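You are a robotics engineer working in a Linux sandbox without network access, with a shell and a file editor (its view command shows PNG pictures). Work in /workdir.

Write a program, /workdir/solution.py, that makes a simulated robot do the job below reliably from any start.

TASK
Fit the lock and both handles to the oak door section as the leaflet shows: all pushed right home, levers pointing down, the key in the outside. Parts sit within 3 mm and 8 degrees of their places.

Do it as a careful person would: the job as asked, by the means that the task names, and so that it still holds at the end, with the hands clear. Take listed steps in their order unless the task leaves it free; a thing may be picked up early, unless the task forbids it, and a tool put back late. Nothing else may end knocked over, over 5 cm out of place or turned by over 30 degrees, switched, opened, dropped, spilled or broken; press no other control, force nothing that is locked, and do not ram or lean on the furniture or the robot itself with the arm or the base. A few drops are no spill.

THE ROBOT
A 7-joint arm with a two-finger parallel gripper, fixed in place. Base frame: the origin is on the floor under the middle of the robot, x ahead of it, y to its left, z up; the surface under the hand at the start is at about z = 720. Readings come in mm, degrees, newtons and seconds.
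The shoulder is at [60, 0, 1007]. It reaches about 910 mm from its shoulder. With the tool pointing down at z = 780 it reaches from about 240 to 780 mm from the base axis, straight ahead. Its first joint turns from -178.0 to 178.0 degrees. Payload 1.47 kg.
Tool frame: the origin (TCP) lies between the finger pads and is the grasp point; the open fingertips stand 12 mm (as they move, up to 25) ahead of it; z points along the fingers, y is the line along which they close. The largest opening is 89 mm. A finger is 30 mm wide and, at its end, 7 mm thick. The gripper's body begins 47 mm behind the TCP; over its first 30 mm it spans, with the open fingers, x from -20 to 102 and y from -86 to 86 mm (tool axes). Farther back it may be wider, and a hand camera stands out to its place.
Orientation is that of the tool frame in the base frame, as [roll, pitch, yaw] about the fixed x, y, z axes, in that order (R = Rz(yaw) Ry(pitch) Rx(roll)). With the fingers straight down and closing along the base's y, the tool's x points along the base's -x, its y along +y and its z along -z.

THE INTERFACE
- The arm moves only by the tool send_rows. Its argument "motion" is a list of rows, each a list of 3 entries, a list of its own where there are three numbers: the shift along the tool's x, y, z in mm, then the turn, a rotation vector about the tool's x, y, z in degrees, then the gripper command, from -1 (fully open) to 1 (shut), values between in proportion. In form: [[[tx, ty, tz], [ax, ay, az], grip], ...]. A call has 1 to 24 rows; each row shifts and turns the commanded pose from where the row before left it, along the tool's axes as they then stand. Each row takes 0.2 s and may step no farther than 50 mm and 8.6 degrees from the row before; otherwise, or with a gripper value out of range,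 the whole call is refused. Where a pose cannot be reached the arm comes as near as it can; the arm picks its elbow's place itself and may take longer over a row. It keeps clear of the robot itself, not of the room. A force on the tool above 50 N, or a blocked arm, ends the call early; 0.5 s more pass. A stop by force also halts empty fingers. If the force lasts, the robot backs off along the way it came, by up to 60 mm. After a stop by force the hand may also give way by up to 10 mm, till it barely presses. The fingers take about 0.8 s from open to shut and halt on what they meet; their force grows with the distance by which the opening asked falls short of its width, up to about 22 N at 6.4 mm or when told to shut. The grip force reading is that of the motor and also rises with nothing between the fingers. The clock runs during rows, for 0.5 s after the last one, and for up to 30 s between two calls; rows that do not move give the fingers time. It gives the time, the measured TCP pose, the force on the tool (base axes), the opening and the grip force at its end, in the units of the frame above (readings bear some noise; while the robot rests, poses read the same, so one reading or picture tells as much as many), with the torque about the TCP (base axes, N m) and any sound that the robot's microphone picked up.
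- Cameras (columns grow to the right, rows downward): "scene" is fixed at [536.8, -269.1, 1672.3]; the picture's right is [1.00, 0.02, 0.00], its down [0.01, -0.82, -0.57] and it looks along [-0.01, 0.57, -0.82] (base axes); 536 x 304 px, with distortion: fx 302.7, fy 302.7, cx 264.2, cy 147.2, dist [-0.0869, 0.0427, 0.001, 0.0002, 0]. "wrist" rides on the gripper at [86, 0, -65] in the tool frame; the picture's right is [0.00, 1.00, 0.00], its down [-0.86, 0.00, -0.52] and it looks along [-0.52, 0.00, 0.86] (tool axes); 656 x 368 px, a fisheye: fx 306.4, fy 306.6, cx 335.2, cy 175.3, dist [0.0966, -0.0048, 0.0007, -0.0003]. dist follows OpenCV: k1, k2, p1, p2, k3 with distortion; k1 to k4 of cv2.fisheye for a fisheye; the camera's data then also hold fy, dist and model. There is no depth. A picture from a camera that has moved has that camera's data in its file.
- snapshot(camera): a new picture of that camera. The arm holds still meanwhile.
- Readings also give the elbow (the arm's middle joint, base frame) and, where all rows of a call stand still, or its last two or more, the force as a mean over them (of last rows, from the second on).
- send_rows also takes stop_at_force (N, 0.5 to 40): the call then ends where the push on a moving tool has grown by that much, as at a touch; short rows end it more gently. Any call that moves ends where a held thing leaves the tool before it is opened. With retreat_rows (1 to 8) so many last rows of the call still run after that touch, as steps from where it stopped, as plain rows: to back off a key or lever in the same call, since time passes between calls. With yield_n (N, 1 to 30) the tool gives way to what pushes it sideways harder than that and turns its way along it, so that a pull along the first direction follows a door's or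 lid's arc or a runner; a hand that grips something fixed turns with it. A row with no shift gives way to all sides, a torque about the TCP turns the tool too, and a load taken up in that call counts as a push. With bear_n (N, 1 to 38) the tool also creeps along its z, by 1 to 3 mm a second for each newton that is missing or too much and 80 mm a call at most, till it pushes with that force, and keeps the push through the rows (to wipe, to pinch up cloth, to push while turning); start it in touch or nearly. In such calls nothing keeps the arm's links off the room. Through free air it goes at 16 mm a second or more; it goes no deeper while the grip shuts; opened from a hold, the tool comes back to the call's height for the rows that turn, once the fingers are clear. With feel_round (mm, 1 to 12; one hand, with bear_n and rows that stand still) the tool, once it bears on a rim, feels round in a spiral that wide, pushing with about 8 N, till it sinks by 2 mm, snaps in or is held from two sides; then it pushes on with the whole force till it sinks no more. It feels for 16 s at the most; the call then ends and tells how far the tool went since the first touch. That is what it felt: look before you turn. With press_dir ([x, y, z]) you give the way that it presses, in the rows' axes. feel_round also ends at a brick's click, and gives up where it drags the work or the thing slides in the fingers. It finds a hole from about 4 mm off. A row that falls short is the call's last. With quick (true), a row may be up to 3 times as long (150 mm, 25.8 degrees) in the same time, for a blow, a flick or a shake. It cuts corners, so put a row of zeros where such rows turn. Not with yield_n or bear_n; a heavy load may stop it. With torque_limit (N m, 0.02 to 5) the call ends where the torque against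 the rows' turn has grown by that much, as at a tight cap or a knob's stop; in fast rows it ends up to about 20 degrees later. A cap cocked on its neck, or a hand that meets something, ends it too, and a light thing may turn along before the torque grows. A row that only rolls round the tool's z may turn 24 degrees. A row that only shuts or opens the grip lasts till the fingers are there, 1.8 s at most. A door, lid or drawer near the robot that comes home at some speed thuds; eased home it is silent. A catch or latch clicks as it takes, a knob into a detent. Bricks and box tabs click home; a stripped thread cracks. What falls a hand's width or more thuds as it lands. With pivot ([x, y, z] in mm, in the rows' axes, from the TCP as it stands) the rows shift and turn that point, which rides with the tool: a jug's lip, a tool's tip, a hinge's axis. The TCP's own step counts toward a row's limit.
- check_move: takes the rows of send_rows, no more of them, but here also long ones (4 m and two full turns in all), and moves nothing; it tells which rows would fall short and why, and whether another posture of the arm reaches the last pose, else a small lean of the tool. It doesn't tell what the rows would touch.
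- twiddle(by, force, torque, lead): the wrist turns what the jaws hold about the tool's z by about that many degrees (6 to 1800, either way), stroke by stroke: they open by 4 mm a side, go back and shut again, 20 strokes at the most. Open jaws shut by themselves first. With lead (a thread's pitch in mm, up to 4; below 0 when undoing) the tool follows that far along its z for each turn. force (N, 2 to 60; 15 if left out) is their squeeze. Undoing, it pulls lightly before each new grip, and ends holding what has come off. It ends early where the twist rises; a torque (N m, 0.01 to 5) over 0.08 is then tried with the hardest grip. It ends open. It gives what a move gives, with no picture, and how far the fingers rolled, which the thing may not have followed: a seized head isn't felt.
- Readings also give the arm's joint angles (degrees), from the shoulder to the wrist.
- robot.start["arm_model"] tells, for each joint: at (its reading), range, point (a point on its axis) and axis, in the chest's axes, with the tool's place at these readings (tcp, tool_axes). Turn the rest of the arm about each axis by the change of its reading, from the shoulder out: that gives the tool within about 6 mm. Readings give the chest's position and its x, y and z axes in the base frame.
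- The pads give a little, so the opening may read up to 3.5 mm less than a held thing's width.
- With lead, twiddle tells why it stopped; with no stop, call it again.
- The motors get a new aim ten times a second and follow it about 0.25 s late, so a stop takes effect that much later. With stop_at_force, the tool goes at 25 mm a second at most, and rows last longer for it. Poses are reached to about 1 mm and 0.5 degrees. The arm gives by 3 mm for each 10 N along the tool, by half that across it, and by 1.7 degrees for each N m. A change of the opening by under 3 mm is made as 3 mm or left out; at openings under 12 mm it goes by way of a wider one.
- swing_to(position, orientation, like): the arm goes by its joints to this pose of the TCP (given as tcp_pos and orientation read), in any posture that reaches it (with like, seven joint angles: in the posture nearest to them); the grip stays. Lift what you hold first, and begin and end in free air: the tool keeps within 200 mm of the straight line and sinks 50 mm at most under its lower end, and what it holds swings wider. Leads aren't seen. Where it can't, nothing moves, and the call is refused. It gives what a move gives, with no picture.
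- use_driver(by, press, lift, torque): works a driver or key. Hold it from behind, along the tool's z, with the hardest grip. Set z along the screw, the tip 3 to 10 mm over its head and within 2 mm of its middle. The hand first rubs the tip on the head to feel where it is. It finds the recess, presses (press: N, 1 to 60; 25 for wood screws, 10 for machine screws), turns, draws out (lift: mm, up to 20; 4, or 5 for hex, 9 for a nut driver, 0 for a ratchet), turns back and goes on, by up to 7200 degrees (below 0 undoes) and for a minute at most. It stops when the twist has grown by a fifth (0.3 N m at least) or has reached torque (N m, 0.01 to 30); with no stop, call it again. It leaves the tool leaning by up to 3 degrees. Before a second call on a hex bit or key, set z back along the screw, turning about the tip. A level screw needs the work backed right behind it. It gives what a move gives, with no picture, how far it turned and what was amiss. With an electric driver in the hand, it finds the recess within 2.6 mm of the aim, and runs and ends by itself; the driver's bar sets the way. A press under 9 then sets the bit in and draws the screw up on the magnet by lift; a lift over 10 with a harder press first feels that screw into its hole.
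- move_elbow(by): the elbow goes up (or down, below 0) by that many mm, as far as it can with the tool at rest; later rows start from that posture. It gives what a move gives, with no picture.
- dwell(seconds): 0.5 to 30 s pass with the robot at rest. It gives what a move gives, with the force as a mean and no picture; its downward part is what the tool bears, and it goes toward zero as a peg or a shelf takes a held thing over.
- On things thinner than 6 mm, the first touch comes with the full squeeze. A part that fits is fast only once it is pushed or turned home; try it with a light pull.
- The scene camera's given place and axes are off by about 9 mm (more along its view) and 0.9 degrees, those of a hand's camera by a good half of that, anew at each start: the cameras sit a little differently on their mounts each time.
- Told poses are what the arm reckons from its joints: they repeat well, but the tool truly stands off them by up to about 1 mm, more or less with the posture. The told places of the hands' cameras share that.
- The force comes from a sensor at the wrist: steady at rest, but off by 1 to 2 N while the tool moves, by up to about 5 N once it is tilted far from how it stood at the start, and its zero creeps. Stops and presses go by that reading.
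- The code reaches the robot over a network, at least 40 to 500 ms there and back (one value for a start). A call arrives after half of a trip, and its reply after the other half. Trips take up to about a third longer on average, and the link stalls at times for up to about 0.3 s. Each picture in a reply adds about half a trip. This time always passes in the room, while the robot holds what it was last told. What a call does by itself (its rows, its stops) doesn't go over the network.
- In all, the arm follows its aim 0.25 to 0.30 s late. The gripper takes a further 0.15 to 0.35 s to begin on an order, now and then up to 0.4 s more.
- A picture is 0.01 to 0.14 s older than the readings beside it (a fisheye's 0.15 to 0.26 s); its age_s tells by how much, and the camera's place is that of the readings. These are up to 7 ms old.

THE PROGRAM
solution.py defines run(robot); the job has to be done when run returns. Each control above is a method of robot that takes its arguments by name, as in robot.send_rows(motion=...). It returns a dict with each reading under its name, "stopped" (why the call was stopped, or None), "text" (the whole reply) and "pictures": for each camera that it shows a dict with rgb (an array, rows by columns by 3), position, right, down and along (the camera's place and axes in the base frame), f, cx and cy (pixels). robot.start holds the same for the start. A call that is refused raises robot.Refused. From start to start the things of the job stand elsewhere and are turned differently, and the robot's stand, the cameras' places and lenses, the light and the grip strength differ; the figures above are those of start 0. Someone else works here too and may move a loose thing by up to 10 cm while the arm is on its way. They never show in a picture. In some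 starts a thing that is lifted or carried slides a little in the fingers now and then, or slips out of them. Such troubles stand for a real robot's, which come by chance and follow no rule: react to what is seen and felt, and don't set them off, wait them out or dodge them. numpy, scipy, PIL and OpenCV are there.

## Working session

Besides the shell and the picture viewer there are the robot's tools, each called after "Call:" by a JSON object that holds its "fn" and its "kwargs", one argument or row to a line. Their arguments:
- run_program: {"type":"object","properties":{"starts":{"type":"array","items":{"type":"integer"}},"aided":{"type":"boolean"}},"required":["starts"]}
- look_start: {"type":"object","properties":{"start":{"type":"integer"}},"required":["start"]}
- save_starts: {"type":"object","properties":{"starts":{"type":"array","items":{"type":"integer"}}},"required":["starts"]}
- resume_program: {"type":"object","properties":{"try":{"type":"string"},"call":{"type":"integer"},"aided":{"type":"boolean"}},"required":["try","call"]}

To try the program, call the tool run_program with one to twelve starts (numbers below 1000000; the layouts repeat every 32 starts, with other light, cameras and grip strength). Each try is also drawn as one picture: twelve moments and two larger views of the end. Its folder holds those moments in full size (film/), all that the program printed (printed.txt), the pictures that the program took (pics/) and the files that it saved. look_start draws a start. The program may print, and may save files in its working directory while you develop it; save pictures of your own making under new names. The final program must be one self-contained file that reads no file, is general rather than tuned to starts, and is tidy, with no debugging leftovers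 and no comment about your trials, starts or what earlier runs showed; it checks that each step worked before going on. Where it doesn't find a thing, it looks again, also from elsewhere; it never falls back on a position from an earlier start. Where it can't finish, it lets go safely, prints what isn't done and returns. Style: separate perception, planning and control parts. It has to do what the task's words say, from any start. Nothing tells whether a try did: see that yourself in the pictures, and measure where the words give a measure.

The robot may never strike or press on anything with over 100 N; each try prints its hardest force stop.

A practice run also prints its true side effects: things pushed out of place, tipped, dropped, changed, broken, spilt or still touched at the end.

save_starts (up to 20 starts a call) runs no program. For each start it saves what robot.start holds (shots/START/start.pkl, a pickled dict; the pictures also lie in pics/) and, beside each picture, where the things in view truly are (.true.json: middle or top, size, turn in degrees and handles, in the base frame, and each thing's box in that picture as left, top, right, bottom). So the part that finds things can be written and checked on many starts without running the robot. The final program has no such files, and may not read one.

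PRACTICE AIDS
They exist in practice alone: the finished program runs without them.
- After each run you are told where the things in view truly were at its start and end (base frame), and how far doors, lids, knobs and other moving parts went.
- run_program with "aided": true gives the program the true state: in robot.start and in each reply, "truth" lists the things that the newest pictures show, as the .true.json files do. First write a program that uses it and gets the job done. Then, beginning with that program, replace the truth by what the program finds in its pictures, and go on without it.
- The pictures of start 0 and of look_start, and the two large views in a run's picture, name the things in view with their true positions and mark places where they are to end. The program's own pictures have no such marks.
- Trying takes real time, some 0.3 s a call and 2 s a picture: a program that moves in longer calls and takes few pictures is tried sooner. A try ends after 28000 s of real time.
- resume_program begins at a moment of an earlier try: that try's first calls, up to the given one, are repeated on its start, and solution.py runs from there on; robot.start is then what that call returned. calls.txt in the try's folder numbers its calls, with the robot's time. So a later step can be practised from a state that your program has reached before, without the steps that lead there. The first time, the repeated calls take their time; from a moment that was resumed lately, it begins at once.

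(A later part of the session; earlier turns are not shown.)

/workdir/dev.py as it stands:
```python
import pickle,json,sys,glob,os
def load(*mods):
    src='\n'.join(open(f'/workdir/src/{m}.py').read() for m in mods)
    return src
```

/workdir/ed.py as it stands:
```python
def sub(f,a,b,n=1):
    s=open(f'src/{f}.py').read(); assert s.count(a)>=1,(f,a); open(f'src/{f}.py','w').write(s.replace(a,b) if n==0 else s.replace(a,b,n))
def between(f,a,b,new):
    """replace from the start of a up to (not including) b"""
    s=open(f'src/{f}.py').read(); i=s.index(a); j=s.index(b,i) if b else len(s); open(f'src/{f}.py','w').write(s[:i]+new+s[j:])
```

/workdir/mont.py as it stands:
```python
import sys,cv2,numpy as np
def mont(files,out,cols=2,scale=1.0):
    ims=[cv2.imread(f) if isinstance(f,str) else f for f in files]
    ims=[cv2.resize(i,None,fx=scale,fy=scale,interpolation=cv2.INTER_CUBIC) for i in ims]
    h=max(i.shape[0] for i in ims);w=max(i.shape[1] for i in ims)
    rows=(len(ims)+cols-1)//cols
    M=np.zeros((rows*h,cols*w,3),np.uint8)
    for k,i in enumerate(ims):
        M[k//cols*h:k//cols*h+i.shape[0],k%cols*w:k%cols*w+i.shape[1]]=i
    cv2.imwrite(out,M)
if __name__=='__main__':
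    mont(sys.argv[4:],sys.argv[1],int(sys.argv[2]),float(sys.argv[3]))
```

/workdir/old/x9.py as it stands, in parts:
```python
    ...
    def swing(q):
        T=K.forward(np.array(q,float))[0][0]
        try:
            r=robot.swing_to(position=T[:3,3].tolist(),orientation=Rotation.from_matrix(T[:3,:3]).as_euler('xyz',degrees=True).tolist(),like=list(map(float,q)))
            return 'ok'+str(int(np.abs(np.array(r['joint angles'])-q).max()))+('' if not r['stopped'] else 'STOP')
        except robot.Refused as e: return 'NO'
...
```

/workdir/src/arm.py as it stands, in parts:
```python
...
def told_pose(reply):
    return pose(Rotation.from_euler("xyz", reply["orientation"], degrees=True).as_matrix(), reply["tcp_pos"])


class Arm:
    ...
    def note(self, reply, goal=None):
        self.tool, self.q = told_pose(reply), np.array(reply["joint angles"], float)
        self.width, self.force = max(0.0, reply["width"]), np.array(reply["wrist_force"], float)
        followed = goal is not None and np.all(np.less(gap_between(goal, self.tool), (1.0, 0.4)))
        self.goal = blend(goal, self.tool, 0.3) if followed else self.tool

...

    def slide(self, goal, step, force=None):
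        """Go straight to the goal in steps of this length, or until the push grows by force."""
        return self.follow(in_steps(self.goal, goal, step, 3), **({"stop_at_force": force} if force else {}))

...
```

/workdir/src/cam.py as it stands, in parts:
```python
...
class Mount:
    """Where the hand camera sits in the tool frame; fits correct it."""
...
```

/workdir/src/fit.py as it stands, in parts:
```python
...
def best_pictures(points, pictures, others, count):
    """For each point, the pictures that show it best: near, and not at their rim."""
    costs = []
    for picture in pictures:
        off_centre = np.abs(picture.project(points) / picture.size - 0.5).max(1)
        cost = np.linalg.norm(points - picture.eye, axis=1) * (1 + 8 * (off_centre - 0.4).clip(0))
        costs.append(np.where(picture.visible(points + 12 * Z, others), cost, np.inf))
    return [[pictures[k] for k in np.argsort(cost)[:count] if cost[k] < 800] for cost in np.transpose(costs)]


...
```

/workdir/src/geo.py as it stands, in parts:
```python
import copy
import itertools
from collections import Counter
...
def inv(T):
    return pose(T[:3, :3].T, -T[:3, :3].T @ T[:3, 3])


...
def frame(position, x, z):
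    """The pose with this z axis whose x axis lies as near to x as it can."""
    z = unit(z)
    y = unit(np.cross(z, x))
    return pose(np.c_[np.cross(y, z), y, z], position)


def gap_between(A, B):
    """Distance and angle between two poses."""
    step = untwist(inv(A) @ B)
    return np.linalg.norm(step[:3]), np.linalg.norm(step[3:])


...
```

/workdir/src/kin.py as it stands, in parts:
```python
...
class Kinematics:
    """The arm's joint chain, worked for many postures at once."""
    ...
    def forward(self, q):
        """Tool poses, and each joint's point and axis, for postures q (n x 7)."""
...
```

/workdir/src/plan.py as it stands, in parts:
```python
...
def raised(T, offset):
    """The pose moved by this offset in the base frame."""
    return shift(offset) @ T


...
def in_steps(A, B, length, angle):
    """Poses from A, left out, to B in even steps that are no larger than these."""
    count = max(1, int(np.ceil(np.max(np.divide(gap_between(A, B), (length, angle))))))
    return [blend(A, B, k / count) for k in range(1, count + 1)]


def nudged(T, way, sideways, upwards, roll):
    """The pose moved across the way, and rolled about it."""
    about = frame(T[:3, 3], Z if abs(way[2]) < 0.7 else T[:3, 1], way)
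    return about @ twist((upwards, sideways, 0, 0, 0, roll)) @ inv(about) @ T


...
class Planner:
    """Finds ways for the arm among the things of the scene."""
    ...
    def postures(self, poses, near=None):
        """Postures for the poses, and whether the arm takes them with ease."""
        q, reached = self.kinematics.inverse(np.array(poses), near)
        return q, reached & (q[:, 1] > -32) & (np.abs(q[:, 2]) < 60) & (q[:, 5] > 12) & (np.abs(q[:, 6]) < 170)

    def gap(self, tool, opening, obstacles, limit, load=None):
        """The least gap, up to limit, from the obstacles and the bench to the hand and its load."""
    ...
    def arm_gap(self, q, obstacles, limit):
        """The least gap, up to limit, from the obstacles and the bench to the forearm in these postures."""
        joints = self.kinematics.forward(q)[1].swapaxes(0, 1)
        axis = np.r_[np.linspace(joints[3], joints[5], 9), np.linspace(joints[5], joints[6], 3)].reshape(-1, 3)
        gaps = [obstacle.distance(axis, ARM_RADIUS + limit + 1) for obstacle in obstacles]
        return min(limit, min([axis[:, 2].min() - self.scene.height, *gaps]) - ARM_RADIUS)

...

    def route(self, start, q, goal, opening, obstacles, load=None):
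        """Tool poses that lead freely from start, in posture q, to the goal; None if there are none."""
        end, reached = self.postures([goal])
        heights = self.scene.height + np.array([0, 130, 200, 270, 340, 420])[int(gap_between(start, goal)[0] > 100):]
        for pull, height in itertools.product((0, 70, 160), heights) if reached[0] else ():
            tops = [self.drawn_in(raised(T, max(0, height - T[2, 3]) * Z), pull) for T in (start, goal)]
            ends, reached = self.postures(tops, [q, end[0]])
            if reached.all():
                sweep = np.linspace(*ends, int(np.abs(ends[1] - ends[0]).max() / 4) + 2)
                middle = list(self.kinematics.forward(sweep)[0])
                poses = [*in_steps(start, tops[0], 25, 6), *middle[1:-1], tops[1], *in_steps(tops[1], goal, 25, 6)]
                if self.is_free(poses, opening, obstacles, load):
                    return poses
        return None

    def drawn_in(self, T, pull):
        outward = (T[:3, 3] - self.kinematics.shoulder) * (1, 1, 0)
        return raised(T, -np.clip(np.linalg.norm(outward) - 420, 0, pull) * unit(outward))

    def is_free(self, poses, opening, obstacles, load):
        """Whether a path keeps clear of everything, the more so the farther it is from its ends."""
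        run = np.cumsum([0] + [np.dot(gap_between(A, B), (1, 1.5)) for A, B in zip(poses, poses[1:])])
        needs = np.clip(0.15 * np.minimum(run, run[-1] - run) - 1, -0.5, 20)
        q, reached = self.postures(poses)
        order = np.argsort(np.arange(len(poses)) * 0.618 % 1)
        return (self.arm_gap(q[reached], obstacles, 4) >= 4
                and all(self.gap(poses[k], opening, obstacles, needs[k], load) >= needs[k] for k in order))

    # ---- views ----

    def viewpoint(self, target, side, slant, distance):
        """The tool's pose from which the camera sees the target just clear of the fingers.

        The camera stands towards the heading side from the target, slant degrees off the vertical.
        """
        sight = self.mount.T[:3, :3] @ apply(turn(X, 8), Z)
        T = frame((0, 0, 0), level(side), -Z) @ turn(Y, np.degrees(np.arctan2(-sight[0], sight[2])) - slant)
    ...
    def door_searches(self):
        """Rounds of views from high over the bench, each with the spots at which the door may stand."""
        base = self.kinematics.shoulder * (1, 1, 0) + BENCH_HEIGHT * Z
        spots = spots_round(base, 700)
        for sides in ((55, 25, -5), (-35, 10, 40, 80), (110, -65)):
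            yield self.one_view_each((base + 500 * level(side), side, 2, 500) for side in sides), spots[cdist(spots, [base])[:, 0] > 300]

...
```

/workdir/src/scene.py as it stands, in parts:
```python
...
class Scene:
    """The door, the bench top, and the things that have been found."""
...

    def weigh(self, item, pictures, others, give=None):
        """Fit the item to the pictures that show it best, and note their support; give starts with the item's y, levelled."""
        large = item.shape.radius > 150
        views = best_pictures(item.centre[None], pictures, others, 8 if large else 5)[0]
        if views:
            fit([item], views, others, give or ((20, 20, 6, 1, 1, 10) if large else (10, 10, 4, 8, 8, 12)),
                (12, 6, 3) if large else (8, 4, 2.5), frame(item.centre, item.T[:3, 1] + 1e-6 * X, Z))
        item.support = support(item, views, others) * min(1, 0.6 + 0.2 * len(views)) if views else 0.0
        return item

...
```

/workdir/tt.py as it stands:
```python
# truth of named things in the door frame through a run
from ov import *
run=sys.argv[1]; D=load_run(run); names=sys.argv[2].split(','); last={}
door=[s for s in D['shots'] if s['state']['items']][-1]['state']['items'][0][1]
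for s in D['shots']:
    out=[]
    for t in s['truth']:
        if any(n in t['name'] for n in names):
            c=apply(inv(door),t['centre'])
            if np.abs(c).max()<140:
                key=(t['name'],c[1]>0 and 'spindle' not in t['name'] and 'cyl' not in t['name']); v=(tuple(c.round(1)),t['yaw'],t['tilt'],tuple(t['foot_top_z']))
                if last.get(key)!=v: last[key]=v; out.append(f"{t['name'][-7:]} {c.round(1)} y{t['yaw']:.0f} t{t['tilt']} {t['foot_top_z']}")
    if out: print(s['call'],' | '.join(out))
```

View /workdir/start0/pics/000_scene.png

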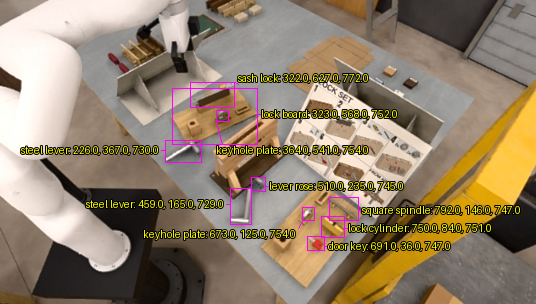

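```bash
cd /workdir && cat lab.py && ls runs | tail -8 && W=170 ./lg 033_start1 240 460 'reg \|anchor'| head -150
```

```text
from dev import *
import time
from mont import mont
MODS=['geo','shape','models','cam','fit','kinds','scene','kin','grips','plan']
exec(load(*MODS))
np.set_printoptions(suppress=True,linewidth=170,precision=2)
NOMINAL=twist([86.2,0,-64.3,-24.38,-24.35,87.6])
def pictures(run,mount=None):
    S=pickle.load(open(f'runs/{run}/shots.pkl','rb')); m=Mount(NOMINAL.copy() if mount is None else mount)
    return [Picture(s,s['T'],s['width'],m) for s in S],S
def draw(p,things,scale=2,crop=None,others=(),label=''):
    im=cv2.resize(np.ascontiguousarray(p.rgb[:,:,::-1]),None,fx=scale,fy=scale,interpolation=cv2.INTER_CUBIC)
    for t in things:
        e=Edges(p,t,list(things)+list(others),2)
        if not len(e.points): continue
        w,tr=e.misses(1.0)
        for o,k in zip(e.origin,tr):
            cv2.circle(im,tuple((((o+0.5)*scale-0.5)*16).astype(int)),16,(0,255,0) if k>0.35 else (0,0,255),-1,cv2.LINE_AA,4)
    if crop is not None: im=np.ascontiguousarray(im[int(max(0,crop[1])*scale):int(crop[3]*scale),int(max(0,crop[0])*scale):int(crop[2]*scale)])
    if label and im.size: cv2.putText(im,str(label),(4,16),0,0.55,(0,255,255),2)
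    return im
def truths(S):
    seen={}
    for s in S:
        for t in s.get('truth') or []: seen[(t['name'],tuple(t['centre']))]=t
    return list(seen.values())

NAMES={'lock':'sash lock','cylinder':'lock cylinder','spindle':'square spindle','keyhole plate':'keyhole plate','rose':'lever rose','lever':'steel lever','key':'door key'}
def err(item,TR):
    return min([np.linalg.norm(item.centre-x['centre']) for x in TR if x['name']==NAMES.get(item.kind.name,item.kind.name)] or [-1])
ALL={k.name+str(i):k for i,k in enumerate((DOOR,)+BOARDS+LEAFLETS+PARTS)}
def dump(sc,mount,f): pickle.dump(([( [n for n in ALL if ALL[n] is i.kind][0],i.T,i.support) for i in sc.items],sc.bench,mount.T),open(f,'wb'))
def undump(f):
    it,b,M=pickle.load(open(f,'rb')); sc=Scene(); sc.bench=b
    for n,T,s in it: i=Item(ALL[n],T); i.support=s; sc.items.append(i)
    sc.door=sc.items[0]; sc.put_up_walls(); return sc,M

KIN=Kinematics(pickle.load(open('/workdir/shots/0/start.pkl','rb')))
029_start0
030_start0
031_start0
032_start0
033_start1
033_start2
033_start3
033_start5
[241]  inspect 2 cylind0 0.52 0.6(1.3) spindl0 0.54 -0.5(-0.1) lock0 0.67 -0.3(0.3) PROUD [] LOST [] 1s
[241] == keyhole plate at [-24. 233.  33.] clock 582 cpu 62 wall 563
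[248]  review 3 lock b 0.65 d0.5/0 keyhol 0.60 d0.6/3 rose 0.57 d12.0/180 1s
[248]  plan HOME1 c1.4 take 0/55 0.0 leave 0/75 1.0 sh1 3s
[252]  confirm 0.34 [-0.  -0.  -0.1 -0.1 -0.   0.2] err [ 0.2  1.  -0.7]
[254]  confirm 0.27 [-0.  -0.2  0.4  0.   0.   0.3] err [ 0.3  0.9 -0.3]
[256]  confirm 0.29 [-0.   0.7  0.4  0.  -0.  -0.1] err [-0.2  1.4  0. ]
[259]  held 0.32 w49.7 [ 0.3 -0.5 -0.4 -0.1 -0.4  0.1] err [ 1.1  0.3 -0.2] 
[261]  held 0.33 w49.7 [ 0.  -0.2 -0.   0.1 -0.2 -0.1] err [ 0.3 -0.3  0. ] 
[261]  picked F [ 0.4 -0.1 -0.9]
[261]  carry HOME1 c1.0 take - leave 1/76 1.0 sh0
[263]  held 0.61 w49.7 [-0.  -0.1 -0.1  0.  -0.1 -0.1] err [ 0.6 -0.4  0.5] 
[274]   touch 0.6 3.10 
[277]  held 0.61 w49.7 [  0.   -0.1   1.4 -12.3  -0.8   0.3] err [ 1.  -0.3 -0.2] SLID
[277]   aim [0.5 0.6 0.6] [-0.1  0.2 -0. ]
[279]  held 0.57 w49.7 [-0.   0.1  0.1 -0.  -0.4 -0. ] err [ 0.8 -0.5 -0.6] 
[279]   aim [0.5 0.  0.8] [-0.   0.2 -0.1]
[282]  held 0.60 w49.7 [-0.  -0.1 -0.1 -0.1  0.2  0.1] err [ 1.2 -0.9 -0.6] 
[296]   touch 0.6 3.10 
[299]  held 0.61 w49.7 [ 0.   0.1  0.1 -0.1  0.   0. ] err [ 1.2 -0.7 -0.5] 
[299]   aim [ 0.6  0.3 -0.4] [-0.1  0.2 -0. ]
[301]  held 0.57 w49.7 [ 0.   0.1  0.  -0.1 -0.1 -0. ] err [ 0.2 -0.6 -0.6] 
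[301]   aim [ 0.7  0.3 -0.3] [-0.1  0.2 -0. ]
[303]   lead 4.0 -> 9.4 F [ 0.3  1.1 -0.3] off [ 0.7  0.3 -0.3]
[305]  held 0.56 w49.7 [ 0.  -0.1 -0.1  0.1 -0.3  0. ] err [ 0.4 -0.6 -0.7] 
[307]   lead 0.0 -> 8.9 F [ 0.2  0.6 -0.4] off [-0.   0.3 -0.3]
[309]  held 0.56 w49.7 [-0.   0.   0.   0.2 -0.4 -0.1] err [ 0.9 -0.9 -0.1] 
[311]   lead 0.0 -> 8.7 F [ 0.2  0.4 -0.3] off [ 1.4  0.3 -0.3]
[313]  held 0.54 w49.7 [-0.  -0.1 -0.   0.1 -0.3 -0.1] err [ 0.5 -0.8 -0.1] 
[315]   lead 0.0 -> 8.8 F [ 0.1  0.6 -0. ] off [0.7 0.3 0.4]
[317]  held 0.55 w49.7 [ 0.  0.  0. -0.  0. -0.] err [ 0.5 -0.7 -0.1] 
[319]   lead 0.0 -> 8.1 F [-0.   0.7 -0.4] off [0.5 0.3 1. ]
[321]  held 0.54 w49.7 [-0.  -0.  -0.   0.   0.1 -0. ] err [ 0.3 -1.  -0.8] 
[323]   lead 0.0 -> 8.9 F [ 0.3  0.7 -0. ] off [ 0.5  0.3 -0.4]
[325]  held 0.54 w49.7 [ 0.  0.  0. -0. -0.  0.] err [ 0.8 -0.8 -0.1] 
[327]   lead 0.0 -> 8.5 F [ 0.4  0.5 -0.1] off [0.5 0.3 0.1]
[329]  held 0.56 w49.7 [0. 0. 0. 0. 0. 0.] err [ 0.2 -0.7 -0.1] 
[331]   lead 0.0 -> 8.9 F [ 0.4  0.2 -0.4] off [0.5 0.3 0.7]
[333]  held 0.55 w49.7 [-0.  -0.  -0.   0.  -0.2  0. ] err [ 0.8 -0.7 -0.9] 
[335]   lead 0.0 -> 7.0 F [ 0.4  0.6 -0.1] off [0.5 0.3 1.4]
[337]  held 0.55 w49.7 [ 0.  -0.  -0.  -0.  -0.2  0. ] err [ 1.1 -0.5 -0.8] 
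[339]   lead 0.0 -> 7.2 F [0.6 1.4 0.2] off [0.5 0.3 2. ]
[341]  held 0.55 w49.7 [ 0.  -0.  -0.   0.1 -0.  -0. ] err [ 0.4 -0.6 -0.6] 
[343]   lead 0.0 -> 6.9 F [ 0.8  1.1 -0.4] off [0.6 0.3 2.6]
[345]  held 0.54 w49.7 [-0.  -0.   0.   0.  -0.1 -0. ] err [ 0.7 -1.  -1.1] 
[347]   lead 0.0 -> 6.5 F [ 0.4  0.6 -0. ] off [1.1 0.3 3. ]
[349]  held 0.54 w49.7 [ 0.  -0.1 -0.1  0.1 -0.2  0. ] err [ 0.8 -1.5 -0.5] 
[351]   lead 0.0 -> 5.9 F [0.1 0.8 0.1] off [1.1 0.3 3.6]
[353]  held 0.54 w49.7 [-0.  -0.  -0.  -0.  -0.1 -0. ] err [ 0.5 -0.6 -1. ] 
[355]   lead 0.0 -> 6.1 F [ 0.5  0.8 -0.4] off [0.9 0.3 4.2]
[357]  held 0.53 w49.7 [-0.   0.   0.   0.1  0.1  0. ] err [ 1.3 -0.8 -0.7] 
[359]   lead 0.0 -> 6.6 F [ 0.9  0.5 -0. ] off [0.9 0.3 4.2]
[361]  held 0.55 w49.7 [-0.  -0.  -0.   0.1  0.1  0. ] err [ 0.8 -1.5 -0.7] 
[363]   lead 0.0 -> 6.5 F [ 0.9  1.2 -0.4] off [-0.5  0.3  4.2]
[365]  held 0.55 w49.7 [ 0.   0.1  0.1 -0.1  0.3 -0. ] err [ 1.  -1.4 -1.1] 
[366] SETBACK the keyhole plate does not go in
[374] == keyhole plate at [ -34. -164.   33.] clock 817 cpu 71 wall 815
[383]  review 3 cylind 0.69 d0.3/0 keyhol 0.51 d2.1/3 key 0.74 d1.0/0 1s
[383]  plan HOME0 c1.4 take 1/-72 0.0 leave 0/-96 1.0 sh1 3s
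[388]  confirm 0.31 [-0.   0.1  0.1 -0.   0.   0.1] err [ 1.2 -0.5 -0.2]
[390]  confirm 0.28 [-0.1  0.2  0.3  0.1  0.  -0. ] err [ 0.9 -0.5  0.1]
[392]  confirm 0.32 [-0.2 -0.3 -0.1  0.2  0.  -0.1] err [ 1.1 -0.9  0. ]
[395]  held 0.31 w49.7 [-0.4  0.3 -0.3  0.3  0.5  0. ] err [ 0.7 -0.4 -0. ] 
[397]  held 0.45 w49.7 [-0.   0.   0.   0.2  0.2  0. ] err [ 0.2 -0.2  0.1] 
[397]  picked F [ 0.4  0.3 -0.4]
[397]  carry HOME0 c1.1 take - leave 1/-96 1.1 sh1
[399]  held 0.56 w49.7 [-0.   0.  -0.   0.1 -0.   0. ] err [ 0.   0.  -0.1] 
[412]   touch 0.6 2.90 
[415]  held 0.47 w49.7 [0.  0.1 0.6 2.5 0.2 0.1] err [ 0.   0.6 -0.5] SLID
[415]   aim [-0.7 -0.1  0.4] [0.1 0.  0.1]
[416]   lead 16.0 -> 15.2 F [ 0.4 -0.4 -0.4] off [-0.7 -0.1  0.4]
[417]  held 0.49 w49.7 [-0.  -0.1  0.   0.2 -0.8  0. ] err [0.5 0.3 0.3] 
[417]   aim [-0.4  0.2  0.4] [ 0.  -0.   0.1]
[420]  held 0.58 w49.7 [ 0.   0.   0.   0.1 -0.  -0. ] err [-0.2 -0.3  0.5] 
[432]   touch 0.6 2.50 
[435]  held 0.32 w49.7 [ 0.2 -1.8  5.8 15.5 -1.6 -0.1] err [0.1 0.4 2.6] SLID
[435]   aim [-0.  -0.1  0.2] [ 0.  -0.1  0.1]
[436]   lead 16.0 -> 17.7 F [0.1 1.3 1.5] off [-0.  -0.1  0.2]
[437]  held 0.27 w49.7 [-0.   0.1 -0.2  0.  -0.2 -0. ] err [0.9 1.4 2.2] 
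[437]   aim [-0.2  0.3  0.3] [ 0.1 -0.1  0. ]
[438]   lead 35.0 -> 36.3 F [ 0.4 -0.1 -0.1] off [-0.2  0.3  0.3]
[440]  held 0.32 w49.7 [ 0.  -0.1  0.  -0.1 -0.3 -0.1] err [0.1 1.3 2. ] 
[443]   touch 0.6 0.70 
[446]  held 0.26 w49.7 [ 0.1 -2.5  1.4  1.3 -6.3 -0. ] err [-0.   1.2 -0.1] SLID
[446]   aim [-0.3  0.1  0.4] [ 0.1 -0.1  0.1]
[447]   lead 16.0 -> 26.0 F [-0.5 -0.6  2.2] off [-0.3  0.1  0.4]
[448]  held 0.17 w49.7 [ 0.1 -0.   0.   0.1 -0.4  0. ] err [0.6 0.9 0.5] 
[448]   aim [-0.   0.3  0.5] [ 0.  -0.1  0.1]
[451]  held 0.22 w49.7 [-0.1 -0.1  0.1  0.2 -0.3 -0. ] err [0.4 0.6 0.4] 
```

```bash
cd /workdir && export OMP_NUM_THREADS=1 && python3 oz.py 033_start1 PLATE 263 277 279 282 301 305 both=1 cols=4 size=380 R=50 door=1
```

```text
(no output)
```

View /workdir/ov.png

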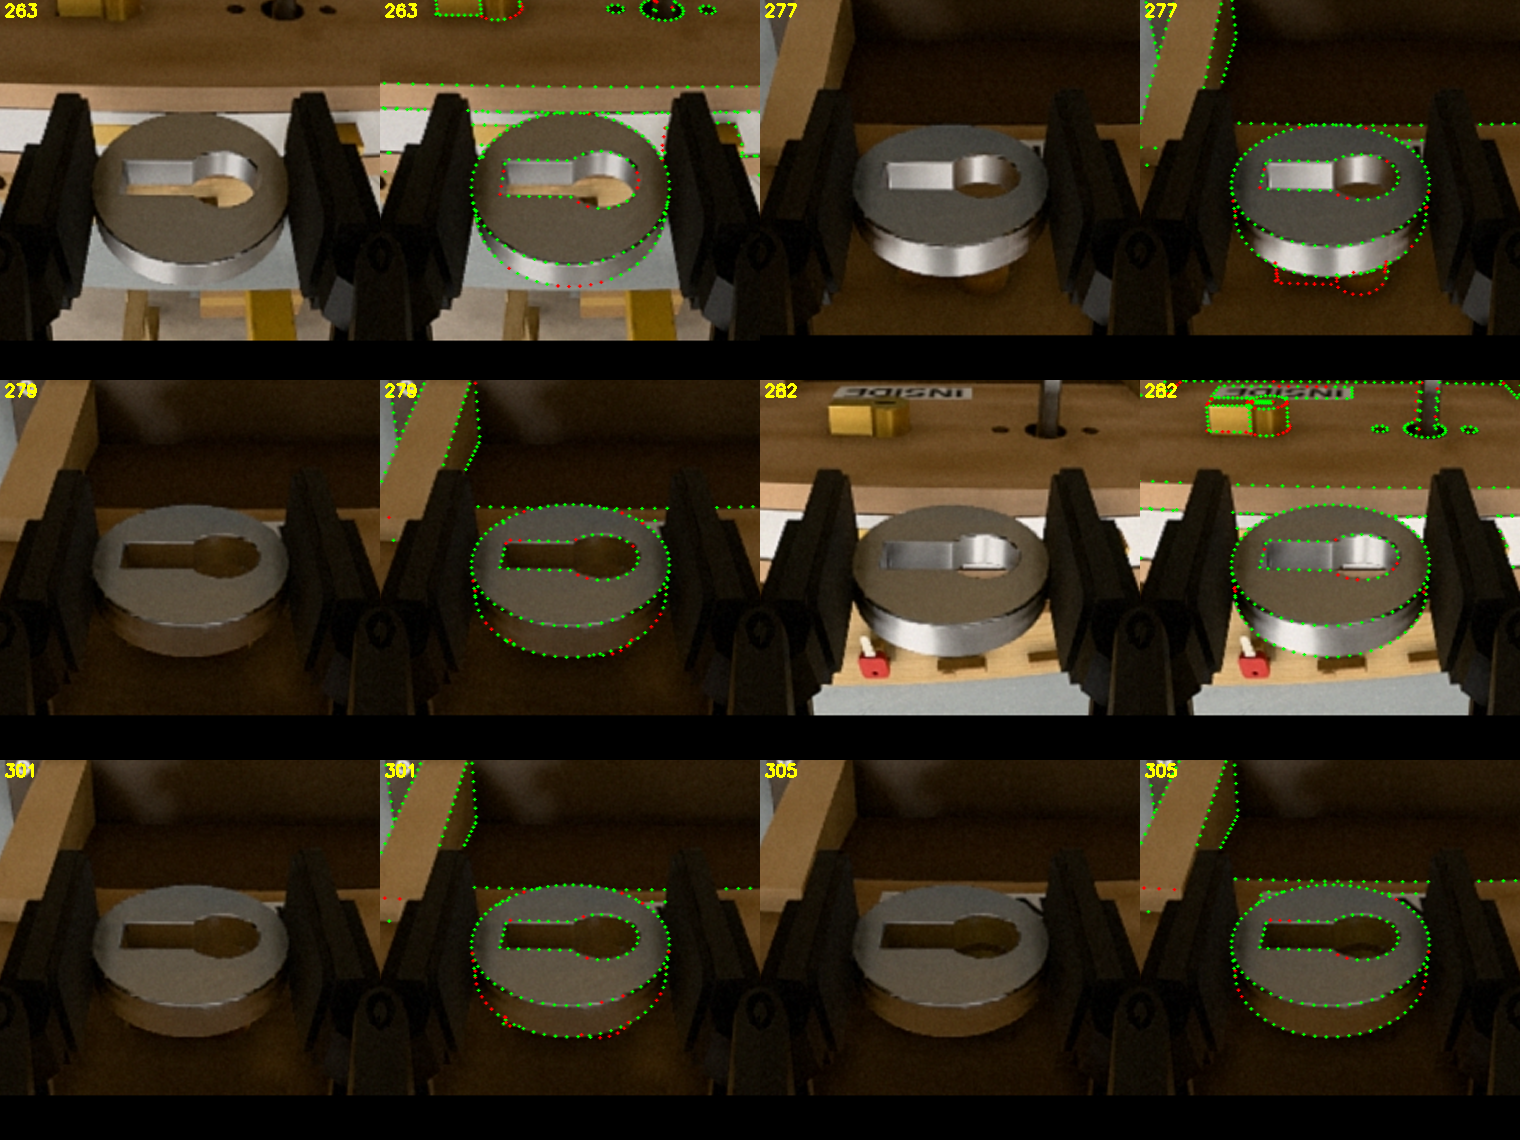

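```bash
cd /workdir && for r in 033_start1 033_start2 033_start3 030_start0 029_start0 028_start0; do echo $r; grep "==\|SLID" runs/$r/log.txt | cut -c1-110 | sed 's/ clock.*//' ; done | head -120
```

```text
033_start1
[33] == lock at [114. 327.  52.]
[108] == cylinder at [  -2. -244.   32.]
[171] == spindle at [  71. -223.   27.]
[241] == keyhole plate at [-24. 233.  33.]
[277]  held 0.61 w49.7 [  0.   -0.1   1.4 -12.3  -0.8   0.3] err [ 1.  -0.3 -0.2] SLID
[374] == keyhole plate at [ -34. -164.   33.]
[415]  held 0.47 w49.7 [0.  0.1 0.6 2.5 0.2 0.1] err [ 0.   0.6 -0.5] SLID
[435]  held 0.32 w49.7 [ 0.2 -1.8  5.8 15.5 -1.6 -0.1] err [0.1 0.4 2.6] SLID
[446]  held 0.26 w49.7 [ 0.1 -2.5  1.4  1.3 -6.3 -0. ] err [-0.   1.2 -0.1] SLID
[481] == rose at [-26. 400.  11.]
[577] == rose at [46. 92. 25.]
[609] == rose at [-80. 129.  25.]
[684] == keyhole plate at [-189. -411.   25.]
[700] == keyhole plate at [-168. -428.    5.]
[743]  held 0.22 w49.7 [ 0.3 -1.8  8.1  4.4  2.6  0.1] err [  0.6   3.7 -12.1] SLID
[783]  held 0.38 w49.7 [ 0.5 -0.5 -8.8 -6.3 -2.  -0.4] err [ 0.8  4.1 -3.4] SLID
[813]  held 0.38 w49.7 [ 0.5 -2.3 -5.8 17.6 -0.5  0.4] err [ 1.1 10.6  4.3] SLID
[815]  held 0.37 w49.7 [ 0.1  8.1  2.9 -4.   0.3 -0.1] err [ 1.4  3.4 -1.2] SLID
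[818]  held 0.35 w49.7 [-0.4  4.2 -2.1 -2.1  0.4 -0.1] err [ 0.9 -1.   1. ] SLID
[859] == keyhole plate at [ -70. -411.   17.]
[874] == keyhole plate at [-197. -405.    6.]
[891] == keyhole plate at [ -68. -412.    5.]
[935]  held 0.32 w49.7 [ 1.2  5.8  6.8 -8.7  1.3  1.7] err [0.1 1.7 1.8] SLID
[937]  held 0.37 w49.7 [ 0.1  2.   0.8  1.2 -0.6 -0.3] err [0.1 2.8 1.7] SLID
[940]  held 0.31 w49.7 [-0.1 -0.1  0.4 -4.8  1.6  0.8] err [0.6 1.7 2.4] SLID
[959]  held 0.21 w49.7 [-0.2  1.6  0.   6.9 -1.9 -0.7] err [0.2 3.1 1.9] SLID
[1046] == keyhole plate at [-197. -405.    5.]
[1062] == keyhole plate at [ -78. -400.    5.]
[1078] == keyhole plate at [-146. -403.    5.]
[1170] == keyhole plate at [ -78. -400.    5.]
[1208]  held 0.29 w49.7 [ 0.2 -1.5 -9.7 -3.2 -3.8  0. ] err [  0.5  -2.9 -11.9] SLID
[1240]  held 0.38 w49.7 [  1.3   1.1  11.5 -12.9   1.7   1.1] err [ 0.7 -2.8 -1.8] SLID
[1245]  held 0.68 w49.7 [-0.1 -3.4  1.3 -1.7 -0.1  0.2] err [ 0.6 -5.2 -1. ] SLID
[1264]  held 0.45 w49.7 [-0.5  4.1  2.3  2.1 -4.3 -0.4] err [-0.2 -2.3 -0. ] SLID
[1269]  held 0.43 w49.7 [-0.4 -4.4 -3.1 -2.   0.5  0.1] err [ 0.4 -7.3 -2.4] SLID
[1294]  held 0.39 w49.7 [ 0.7  4.6  5.9  2.2 -0.  -0.4] err [ 0.6 -2.9  0.9] SLID
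[1305] == keyhole plate at [-190. -411.   25.]
[1322] == keyhole plate at [-228. -443.   26.]
[1357] == keyhole plate at [-190. -411.   25.]
[1374] == keyhole plate at [-209. -430.   26.]
[1407] == keyhole plate at [-190. -411.   26.]
[1412] == keyhole plate at [-208. -430.   25.]
033_start2
[33] == lock at [-49. 388.  41.]
[74] == lock at [ -6. 316.  52.]
[138] == cylinder at [   0. -370.   30.]
[205] == spindle at [  75. -360.   27.]
[271] == keyhole plate at [-19. 221.  34.]
[311]  held 0.61 w49.6 [-0.2 -0.7  1.8 21.8 -1.   0.2] err [-0.3  0.6  0.2] SLID
[411] == keyhole plate at [ -19. -285.   33.]
[427] == keyhole plate at [  61. -163.    4.]
[451] == rose at [158. 238.  10.]
[463] == rose at [-158. -164.   25.]
[542] == keyhole plate at [ -20. -285.   34.]
[615] == keyhole plate at [  62. -162.    5.]
[658]  held 0.33 w50.5 [-0.2 -1.3  2.6 -4.2 -7.4 -0.3] err [ 1.  -3.1 -1. ] SLID
[663]  held 0.57 w49.9 [ -0.1   1.6   0.9 -18.9   1.8  -1.1] err [ 0.3 -1.8  1.4] SLID
[678]  held 0.63 w49.6 [ -0.3   2.9   3.  -25.4  -2.5  -2.6] err [-0.1  0.1  1.3] SLID
[698]  held 0.57 w49.6 [ -0.1   0.2   2.  -16.8   0.5  -0.4] err [ 0.2 -1.4 -0.1] SLID
[718]  held 0.60 w49.6 [  0.    0.3   1.3 -10.7  -2.4   1. ] err [ 0.5 -0.7 -0.2] SLID
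[729] == rose at [158. 238.  11.]
[740] == keyhole plate at [-159. -150.   25.]
[757] == keyhole plate at [-139. -154.    5.]
[788] == keyhole plate at [-160. -151.   19.]
[836]  held 0.33 w49.6 [ 0.3  3.9  3.7 -9.7  0.1  0.2] err [-0.3  1.5  0.2] SLID
[841]  held 0.57 w49.6 [ -0.3  -1.4  -1.6 -18.4   1.   -0. ] err [ 0.  -0.2  0.2] SLID
[861]  held 0.37 w49.6 [-0.4 -0.7 -0.  10.9 11.2 -1.1] err [-1.  -1.6 -2.5] SLID
[889]  held 0.29 w49.6 [-0.1  5.5  1.3  4.7 -0.3  0.7] err [-0.3 -0.6  0.7] SLID
[894]  held 0.42 w49.6 [ 1.   5.6 -5.4  2.   0.3  0.1] err [ 0.8  5.2 -4.9] SLID
[921]  held 0.30 w49.6 [ 1.6  7.4 -7.6  3.4  0.4  0.5] err [  2.6  12.3 -12.8] SLID
[932] == keyhole plate at [-160. -152.   17.]
[947] == keyhole plate at [-145. -151.    5.]
[994]  held 0.39 w49.6 [  0.    0.4  -2.  -10.2  -3.2  -0.2] err [ 0.2 -1.  -4.7] SLID
[999]  held 0.40 w49.6 [ 0.4  0.1  6.9 -5.1 -7.1 -0.5] err [ 0.5 -0.5  2.4] SLID
[1080] == keyhole plate at [-161. -150.   24.]
[1095] == keyhole plate at [-164. -194.   25.]
[1128] == keyhole plate at [-130. -150.   25.]
[1142] == keyhole plate at [-121. -142.   25.]
[1166] == rose at [158. 238.  11.]
[1177] == rose at [158. 238.  11.]
[1189] == rose at [158. 238.  11.]
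033_start3
[33] == lock at [ 42. 355.  52.]
[112] == cylinder at [  17. -349.   31.]
[136]  held 0.63 w32.7 [ 0.1  0.1 -3.5 -4.6 -1.  -0. ] err [-0.5  0.4  0.2] SLID
[179] == spindle at [  94. -337.   26.]
[269] == keyhole plate at [ 24. 259.  32.]
[287] == keyhole plate at [  -4. -264.   34.]
[310]  held 0.63 w49.8 [ 0.   0.9  0.5 -7.4  0.5 -0.1] err [ 0.3 -1.4 -0.5] SLID
[403] == rose at [-99. 187.  11.]
[411] == rose at [-206. -168.   25.]
030_start0
[668] == lever at [-133. -306.   72.]
[744] == lever at [-154.  203.    9.]
[786] == lever at [-37. 250.  72.]
[912] == key at [ -56. -357.   28.]
029_start0
[740] == lever at [-154.  203.    9.]
[781] == lever at [-37. 250.  72.]
[857] == key at [ -56. -357.   28.]
028_start0
[456] == rose at [-42. -90.  26.]
[549] == rose at [-34.  90.  28.]
[626] == lever at [-129. -103.    9.]
[668] == lever at [-133. -306.   72.]
[740] == lever at [-154.  203.    9.]
[762] == lever at [-151.  204.   11.]
[785] == lever at [-151.  204.   11.]
[808] == lever at [-151.  204.   11.]
[831] == lever at [-151.  204.   11.]
[854] == lever at [-151.  204.   11.]
[877] == lever at [-151.  204.   11.]
[900] == lever at [-151.  204.   10.]
[923] == lever at [-151.  204.   10.]
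[946] == lever at [-151.  204.   10.]
[969] == lever at [-151.  204.   10.]
[992] == lever at [-151.  204.   11.]
[1015] == lever at [-151.  204.   10.]
[1038] == lever at [-151.  204.   10.]
```

```bash
cd /workdir && export OMP_NUM_THREADS=1 && python3 tt.py 033_start1 keyhole,cylinder | sed -n 1,60p | cut -c1-170
```

```text
133 ylinder [ -9.  -48.8  24.1] y-45 t1 [925.0, 943.0]
145 ylinder [-39.5 -79.3 -50.8] y-45 t1 [850.0, 868.0]
147 ylinder [-38.8 -60.2 -48.8] y-45 t0 [852.0, 869.0]
163 ylinder [-38.1 -11.5 -49.8] y-45 t2 [850.0, 869.0]
169 ylinder [-38.1   1.3 -49.9] y-45 t0 [851.0, 868.0]
263 e plate [-0.5 21.9 41.1] y-45 t1 [926.0, 977.0]
277 e plate [-39.6  62.1 -48.9] y-44 t13 [836.0, 887.0]
279 e plate [-38.9  44.4 -48.9] y-45 t2 [835.0, 887.0]
282 e plate [-1.2 21.2 41.1] y-45 t2 [925.0, 977.0]
299 e plate [-38.9  62.8 -49.9] y-45 t2 [835.0, 886.0]
301 e plate [-37.5  44.4 -49.9] y-45 t2 [834.0, 885.0]
305 ylinder [-38.8   0.6 -49.9] y-45 t0 [851.0, 868.0] | e plate [-38.2  39.5 -50.9] y-45 t2 [833.0, 885.0]
309 ylinder [-38.8  -0.8 -49.9] y-44 t0 [851.0, 868.0] | e plate [-38.9  40.2 -49.9] y-45 t3 [834.0, 886.0]
313 e plate [-36.7  39.5 -49.9] y-45 t3 [834.0, 886.0]
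317 e plate [-37.5  38.8 -48.9] y-45 t3 [835.0, 888.0]
321 ylinder [-38.1  -1.6 -49.9] y-44 t0 [851.0, 868.0] | e plate [-37.4  38.8 -47.9] y-45 t3 [836.0, 888.0]
325 e plate [-38.2  39.5 -50.9] y-45 t3 [833.0, 886.0]
329 e plate [-37.5  38.8 -49.9] y-45 t3 [834.0, 887.0]
333 e plate [-38.2  39.5 -47.9] y-45 t3 [835.0, 888.0]
337 ylinder [-38.1  -3.  -49.9] y-45 t0 [851.0, 868.0] | e plate [-38.9  37.3 -47.9] y-45 t1 [836.0, 887.0]
341 e plate [-37.4  37.3 -47.9] y-45 t1 [837.0, 887.0]
345 e plate [-38.2  38.  -46.9] y-45 t2 [837.0, 888.0]
349 ylinder [-38.8  -3.7 -49.9] y-45 t0 [851.0, 868.0] | e plate [-37.4  37.3 -46.9] y-45 t2 [838.0, 889.0]
353 ylinder [-38.1  -4.4 -49.9] y-45 t0 [851.0, 868.0] | e plate [-37.4  35.9 -45.9] y-45 t2 [838.0, 889.0]
357 e plate [-38.9  37.3 -44.9] y-46 t2 [839.0, 891.0]
361 e plate [-37.4  37.3 -44.9] y-45 t6 [838.0, 892.0]
365 e plate [-38.9  37.3 -44.9] y-45 t4 [838.0, 891.0]
399 e plate [ -0.5 -22.   41.1] y-45 t0 [926.0, 975.0]
415 e plate [-38.1 -62.4 -48.8] y-45 t2 [836.0, 886.0]
417 e plate [-39.5 -42.6 -49.8] y-45 t0 [835.0, 885.0]
420 e plate [ -0.5 -20.5  41.1] y-45 t1 [926.0, 976.0]
435 ylinder [-38.1  -3.  -49.9] y-45 t0 [851.0, 868.0] | e plate [-38.1 -63.8 -47.8] y-46 t33 [839.0, 886.0]
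437 e plate [-38.8 -46.1 -51.8] y-46 t19 [833.0, 884.0]
440 e plate [ -0.5 -22.   39.1] y-46 t17 [923.0, 975.0]
446 ylinder [-38.1  -3.  -49.9] y-45 t1 [851.0, 868.0] | e plate [-38.1 -65.2 -47.8] y-47 t46 [840.0, 883.0]
448 e plate [-38.1 -53.9 -48.8] y-51 t46 [838.0, 885.0]
451 e plate [ -0.5 -22.   40.1] y-54 t45 [925.0, 975.0]
551 ylinder [-38.8  -3.7 -49.9] y-45 t1 [851.0, 868.0]
570 ylinder [-39.5  -0.1 -49.9] y-45 t0 [851.0, 868.0]
726 e plate [ -0.5 -20.5  42.1] y-45 t1 [927.0, 977.0]
743 e plate [-38.1 -63.8 -46.8] y-45 t34 [839.0, 886.0]
745 ylinder [-39.5   2.7 -49.9] y-45 t0 [851.0, 868.0] | e plate [-38.1 -46.8 -38.8] y-46 t29 [846.0, 897.0]
748 e plate [  0.2 -24.1  53.1] y-46 t29 [938.0, 989.0]
778 e plate [-38.7 -64.5 -37.8] y-46 t32 [848.0, 897.0]
780 ylinder [-39.5   4.1 -49.9] y-44 t0 [851.0, 868.0] | e plate [-38.8 -46.1 -36.8] y-46 t32 [848.0, 897.0]
783 e plate [ -0.5 -24.8  53.1] y-47 t34 [938.0, 988.0]
813 e plate [-38.8 -70.1 -48.8] y145 t96 [853.0, 869.0]
815 ylinder [-38.8   4.8 -49.9] y-44 t0 [851.0, 868.0] | e plate [-39.5 -55.3 -51.8] y-48 t78 [848.0, 869.0]
818 e plate [ -1.2 -24.1  42.1] y-50 t81 [943.0, 961.0]
848 e plate [-39.5 -61.  -50.8] y-52 t83 [850.0, 867.0]
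850 ylinder [-38.8  11.9 -50.9] y-45 t2 [850.0, 869.0] | e plate [-38.8 -46.1 -51.8] y-52 t83 [850.0, 867.0]
915 e plate [-0.5 20.5 40.1] y-45 t1 [925.0, 975.0]
935 ylinder [-38.8  11.9 -50.9] y-45 t3 [850.0, 869.0] | e plate [-36.8  67.7 -43.9] y102 t105 [851.0, 882.0]
937 ylinder [-38.8  11.9 -50.9] y-45 t2 [850.0, 869.0] | e plate [-36.1  62.8 -42.9] y114 t112 [849.0, 885.0]
940 e plate [-1.9 16.2 34.1] y118 t119 [923.0, 964.0]
959 ylinder [-38.8  11.9 -50.9] y-45 t3 [850.0, 869.0] | e plate [-38.2  62.1 -49.9] y125 t125 [838.0, 882.0]
961 ylinder [-38.8  -9.3 -49.8] y-45 t1 [851.0, 869.0] | e plate [-41.   42.3 -54.9] y127 t138 [829.0, 881.0]
964 ylinder [-38.8  -9.3 -49.8] y-45 t2 [850.0, 869.0] | e plate [ 0.2 18.3 40.1] y127 t139 [924.0, 976.0]
971 e plate [-38.2  59.3 -51.9] y126 t139 [832.0, 884.0]
973 e plate [-38.9  41.6 -48.9] y126 t139 [835.0, 887.0]
```

```bash
cd /workdir && export OMP_NUM_THREADS=1 && cat dev.py ed.py && cat > t42.py <<'E'
from ov import *
exec(load('arm'))
S=pickle.load(open('shots/5/start.pkl','rb'))
K=Kinematics(S); T0=told_pose(S); q=np.array(S['joint angles']); print(T0[:3,3],S['orientation'],q,K.shoulder)
v=S['pictures']['wrist']; m=Mount(inv(T0)@frame(v['position'],v['right'],v['along']))
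sc=Scene(); pl=Planner(K,m,sc)
print('gap start',pl.gap(T0,88.8,[],30),pl.arm_gap(q[None],[],30))
for views,spots in pl.door_searches():
    for T in views:
        r=pl.route(T0,q,T,88.8,[]); print(T[:3,3],r and len(r),pl.postures([T]),pl.postures([T0],[q]))
    break
for s in range(32):
    try: S=pickle.load(open(f'shots/{s}/start.pkl','rb'))
    except Exception: continue
    print(s,np.array(S['tcp_pos']),np.array(S['joint angles']).round(),np.array(S['chest position']).round())
E
python3 t42.py
```

```text
import pickle,json,sys,glob,os
def load(*mods):
    src='\n'.join(open(f'/workdir/src/{m}.py').read() for m in mods)
    return src
def sub(f,a,b,n=1):
    s=open(f'src/{f}.py').read(); assert s.count(a)>=1,(f,a); open(f'src/{f}.py','w').write(s.replace(a,b) if n==0 else s.replace(a,b,n))
def between(f,a,b,new):
    """replace from the start of a up to (not including) b"""
    s=open(f'src/{f}.py').read(); i=s.index(a); j=s.index(b,i) if b else len(s); open(f'src/{f}.py','w').write(s[:i]+new+s[j:])
[ 303.8  101.6 1164.1] [180.0, -0.1, 179.9] [  60.7  -41.3  -20.5  115.9  -13.7  103.4 -138.1] [  59.8    0.  1007. ]
gap start 30 30
[ 323.97  376.8  1128.86] None (array([[ 54.96, -19.69,  -0.  , 117.33,   0.01,  61.27,  -0.05]]), array([ True])) (array([[  26.56,  -36.98,   -2.29,  116.48,   -1.36,  100.56, -155.42]]), array([False]))
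[ 476.98  194.23 1128.86] None (array([[ 24.96, -19.69,  -0.  , 117.33,   0.01,  61.27,  -0.05]]), array([ True])) (array([[  26.56,  -36.98,   -2.29,  116.48,   -1.36,  100.56, -155.42]]), array([False]))
[ 518.21  -40.38 1128.86] None (array([[ -5.04, -19.69,  -0.  , 117.33,   0.01,  61.27,  -0.05]]), array([ True])) (array([[  26.56,  -36.98,   -2.29,  116.48,   -1.36,  100.56, -155.42]]), array([False]))
0 [ 310.2  427.3 1129.7] [  58.    5.    2.   84.   -0.   91. -120.] [  -0.    0. 1007.]
1 [ 474.6  245.4 1162.1] [  16.    4.   15.   80.   -1.   96. -148.] [  -0.   -0. 1007.]
2 [ 279.6  368.7 1186.2] [  58.   -5.    1.   86.    0.   99. -121.] [   0.    0. 1007.]
3 [ 392.9  304.9 1148.5] [  42.   -3.    0.   90.    0.   93. -137.] [  -0.   -0. 1007.]
4 [ 353.5   41.6 1149. ] [  68.  -44.  -33.  115.  -23.  104. -143.] [   0.    0. 1007.]
5 [ 303.8  101.6 1164.1] [  61.  -41.  -20.  116.  -14.  103. -138.] [  -0.    0. 1007.]
6 [ 376.4  344.1 1124. ] [  45.   -1.    2.   92.    0.   89. -133.] [   0.    0. 1007.]
7 [ 432.1  289.4 1167. ] [  34.    2.    4.   81.   -0.   97. -142.] [  -0.    0. 1007.]
8 [ 139.1  463.  1151.9] [  80.    1.    1.   85.    0.   94. -100.] [   0.    0. 1007.]
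9 [  74.7  452.5 1094.7] [ 86.  -5.   2. 101.   0.  84. -92.] [  -0.   -0. 1007.]
10 [ 371.   171.7 1112.8] [  65.  -27.  -27.  115.  -12.   89. -139.] [   0.   -0. 1007.]
11 [ 304.4 -407.3 1086.7] [-59.  -1.   0.  98.   0.  83. 121.] [  -0.    0. 1007.]
12 [ 372.2  382.5 1127.5] [  51.    5.    0.   85.    0.   90. -129.] [   0.   -0. 1007.]
13 [ 391.1    8.  1162.6] [-78. -47.  43. 106.  32. 109. 146.] [  -0.    0. 1007.]
14 [ 396.7 -237.4 1095.9] [-40. -13.   4. 109.   1.  84. 144.] [  -0.    0. 1007.]
15 [ 333.1  320.9 1131.3] [  48.  -10.    1.  100.    0.   89. -131.] [   0.    0. 1007.]
16 [ 383.1 -157.9 1090.8] [-97. -42.  48. 117.  30.  94. 124.] [  -0.    0. 1007.]
17 [ 204.1  395.8 1132.2] [  69.  -10.    1.  100.    0.   90. -110.] [   0.   -0. 1007.]
18 [ 385.7  -64.6 1104.7] [-82. -47.  43. 118.  31.  99. 135.] [   0.    0. 1007.]
19 [ 190.5  308.9 1108.8] [  65.  -27.    1.  119.    1.   88. -114.] [   0.    0. 1007.]
20 [ 342.   249.2 1166.6] [  41.  -16.    0.  101.    0.   96. -139.] [  -0.   -0. 1007.]
21 [ 218.  -340.6 1142.2] [-65. -18.  -0. 106.   0.  92. 115.] [  -0.    0. 1007.]
22 [ 380.5   92.2 1089. ] [  75.  -41.  -40.  122.  -25.   92. -138.] [   0.    0. 1007.]
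23 [  61.3  392.9 1177.4] [ 89. -13.   0.  96.   0.  97. -90.] [   0.   -0. 1007.]
24 [ 390.6  -26.4 1137.2] [-80. -47.  43. 112.  31. 104. 141.] [  -0.    0. 1007.]
25 [ 385.8 -234.5 1169.7] [-40. -12.   3.  96.   1.  96. 144.] [  -0.   -0. 1007.]
26 [ 179.7  421.3 1133.8] [  73.   -6.    1.   96.    0.   90. -106.] [   0.   -0. 1007.]
27 [ 223.4  326.7 1116.5] [  63.  -21.    0.  113.    0.   88. -117.] [   0.   -0. 1007.]
28 [   5.8  390.7 1188.9] [ 96. -12.   1.  92.   0.  99. -82.] [  -0.   -0. 1007.]
29 [ 410.3  -80.6 1121.5] [-90. -43.  48. 111.  31. 100. 135.] [   0.    0. 1007.]
30 [ 269.3  389.3 1145.5] [  60.   -5.    2.   93.    0.   92. -118.] [  -0.    0. 1007.]
31 [ 386.5   91.3 1108.9] [  71.  -36.  -37.  118.  -21.   93. -142.] [  -0.   -0. 1007.]
```

```bash
cd /workdir && export OMP_NUM_THREADS=1 && cat > e3.py <<'E'
from ed import *
sub('plan','''def nudged(T''','''def runs_to_ends(poses):
    """For each pose of a path, how far it is along the path from the start and from the end."""
    run = np.cumsum([0] + [np.dot(gap_between(A, B), (1, 1.5)) for A, B in zip(poses, poses[1:])])
    return run, run[-1] - run


def refined(poses, least):
    """The path in steps that shrink to this length towards its ends."""
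    room = np.minimum(*runs_to_ends(poses))
    steps = least + 0.3 * np.minimum(room[:-1], room[1:])
    return poses[:1] + [T for A, B, step in zip(poses, poses[1:], steps) for T in in_steps(A, B, step, step / 1.5)]


def nudged(T''')
between('plan','    def route(self','    def drawn_in','''    def route(self, start, q, goal, opening, obstacles, load=None):
        """Tool poses that lead freely from start, in posture q, to the goal; None if there are none."""
        end, reached = self.postures([goal])
        heights = self.scene.height + np.array([0, 130, 200, 270, 340, 420])[int(gap_between(start, goal)[0] > 100):]
        for pull, height in itertools.product((0, 70, 160), heights) if reached[0] else ():
            tops = [self.drawn_in(raised(T, max(0, height - T[2, 3]) * Z), pull) for T in (start, goal)]
            ends, reached = self.postures(tops, [q, end[0]])
            if reached[1] and (reached[0] or gap_between(start, tops[0])[0] < 1):
                sweep = np.linspace(*ends, int(np.abs(ends[1] - ends[0]).max() / 4) + 2)
                middle = list(self.kinematics.forward(sweep)[0])
                poses = [start, *in_steps(start, tops[0], 25, 6), *middle[1:-1], tops[1], *in_steps(tops[1], goal, 25, 6)]
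                if self.is_free(poses, opening, obstacles, load):
                    return refined(poses, 10)[1:]
        return None

''')
between('plan','    def is_free(self','    # ---- views','''    def is_free(self, poses, opening, obstacles, load):
        """Whether a path keeps clear of everything, the more so the farther it is from its ends.

        What seems to touch at the start may go on touching for a little way.
        """
        q, reached = self.postures(poses)
        if self.arm_gap(q[reached], obstacles, 4) < self.arm_gap(q[:1], obstacles, 6) - 2:
            return False
        poses = refined(poses, 4)
        behind, ahead = runs_to_ends(poses)
        needs = np.clip(0.15 * np.minimum(behind, ahead) - 1, -0.5, 20)
        needs[behind < 40 * (self.gap(poses[0], opening, obstacles, 0, load) < 0)] = -np.inf
        order = [k for k in np.argsort(np.arange(len(poses)) * 0.618 % 1) if np.isfinite(needs[k])]
        return all(self.gap(poses[k], opening, obstacles, needs[k], load) >= needs[k] for k in order)

''')
sub('arm','''    def slide(self''','''    def swing(self, goal, q):
        """Go by the joints to the goal, in the posture q, unless that is refused."""
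        with contextlib.suppress(self.robot.Refused):
            angles = Rotation.from_matrix(goal[:3, :3]).as_euler("xyz", degrees=True)
            self.note(self.robot.swing_to(position=goal[:3, 3].tolist(), orientation=angles.tolist(), like=q.tolist()))

    def slide(self''')
sub('geo','import copy\n','import contextlib\nimport copy\n')
sub('scene','''    def weigh(self''','''    def weigh(self''')
sub('fit','''for cost in np.transpose(costs)]''','''for cost in np.reshape(costs, (-1, len(points))).T]''')
E
python3 e3.py; python3 - <<'E'
import numpy as np
print(np.reshape([],(-1,1)).T.shape)
E
```

```text
(1, 0)
```

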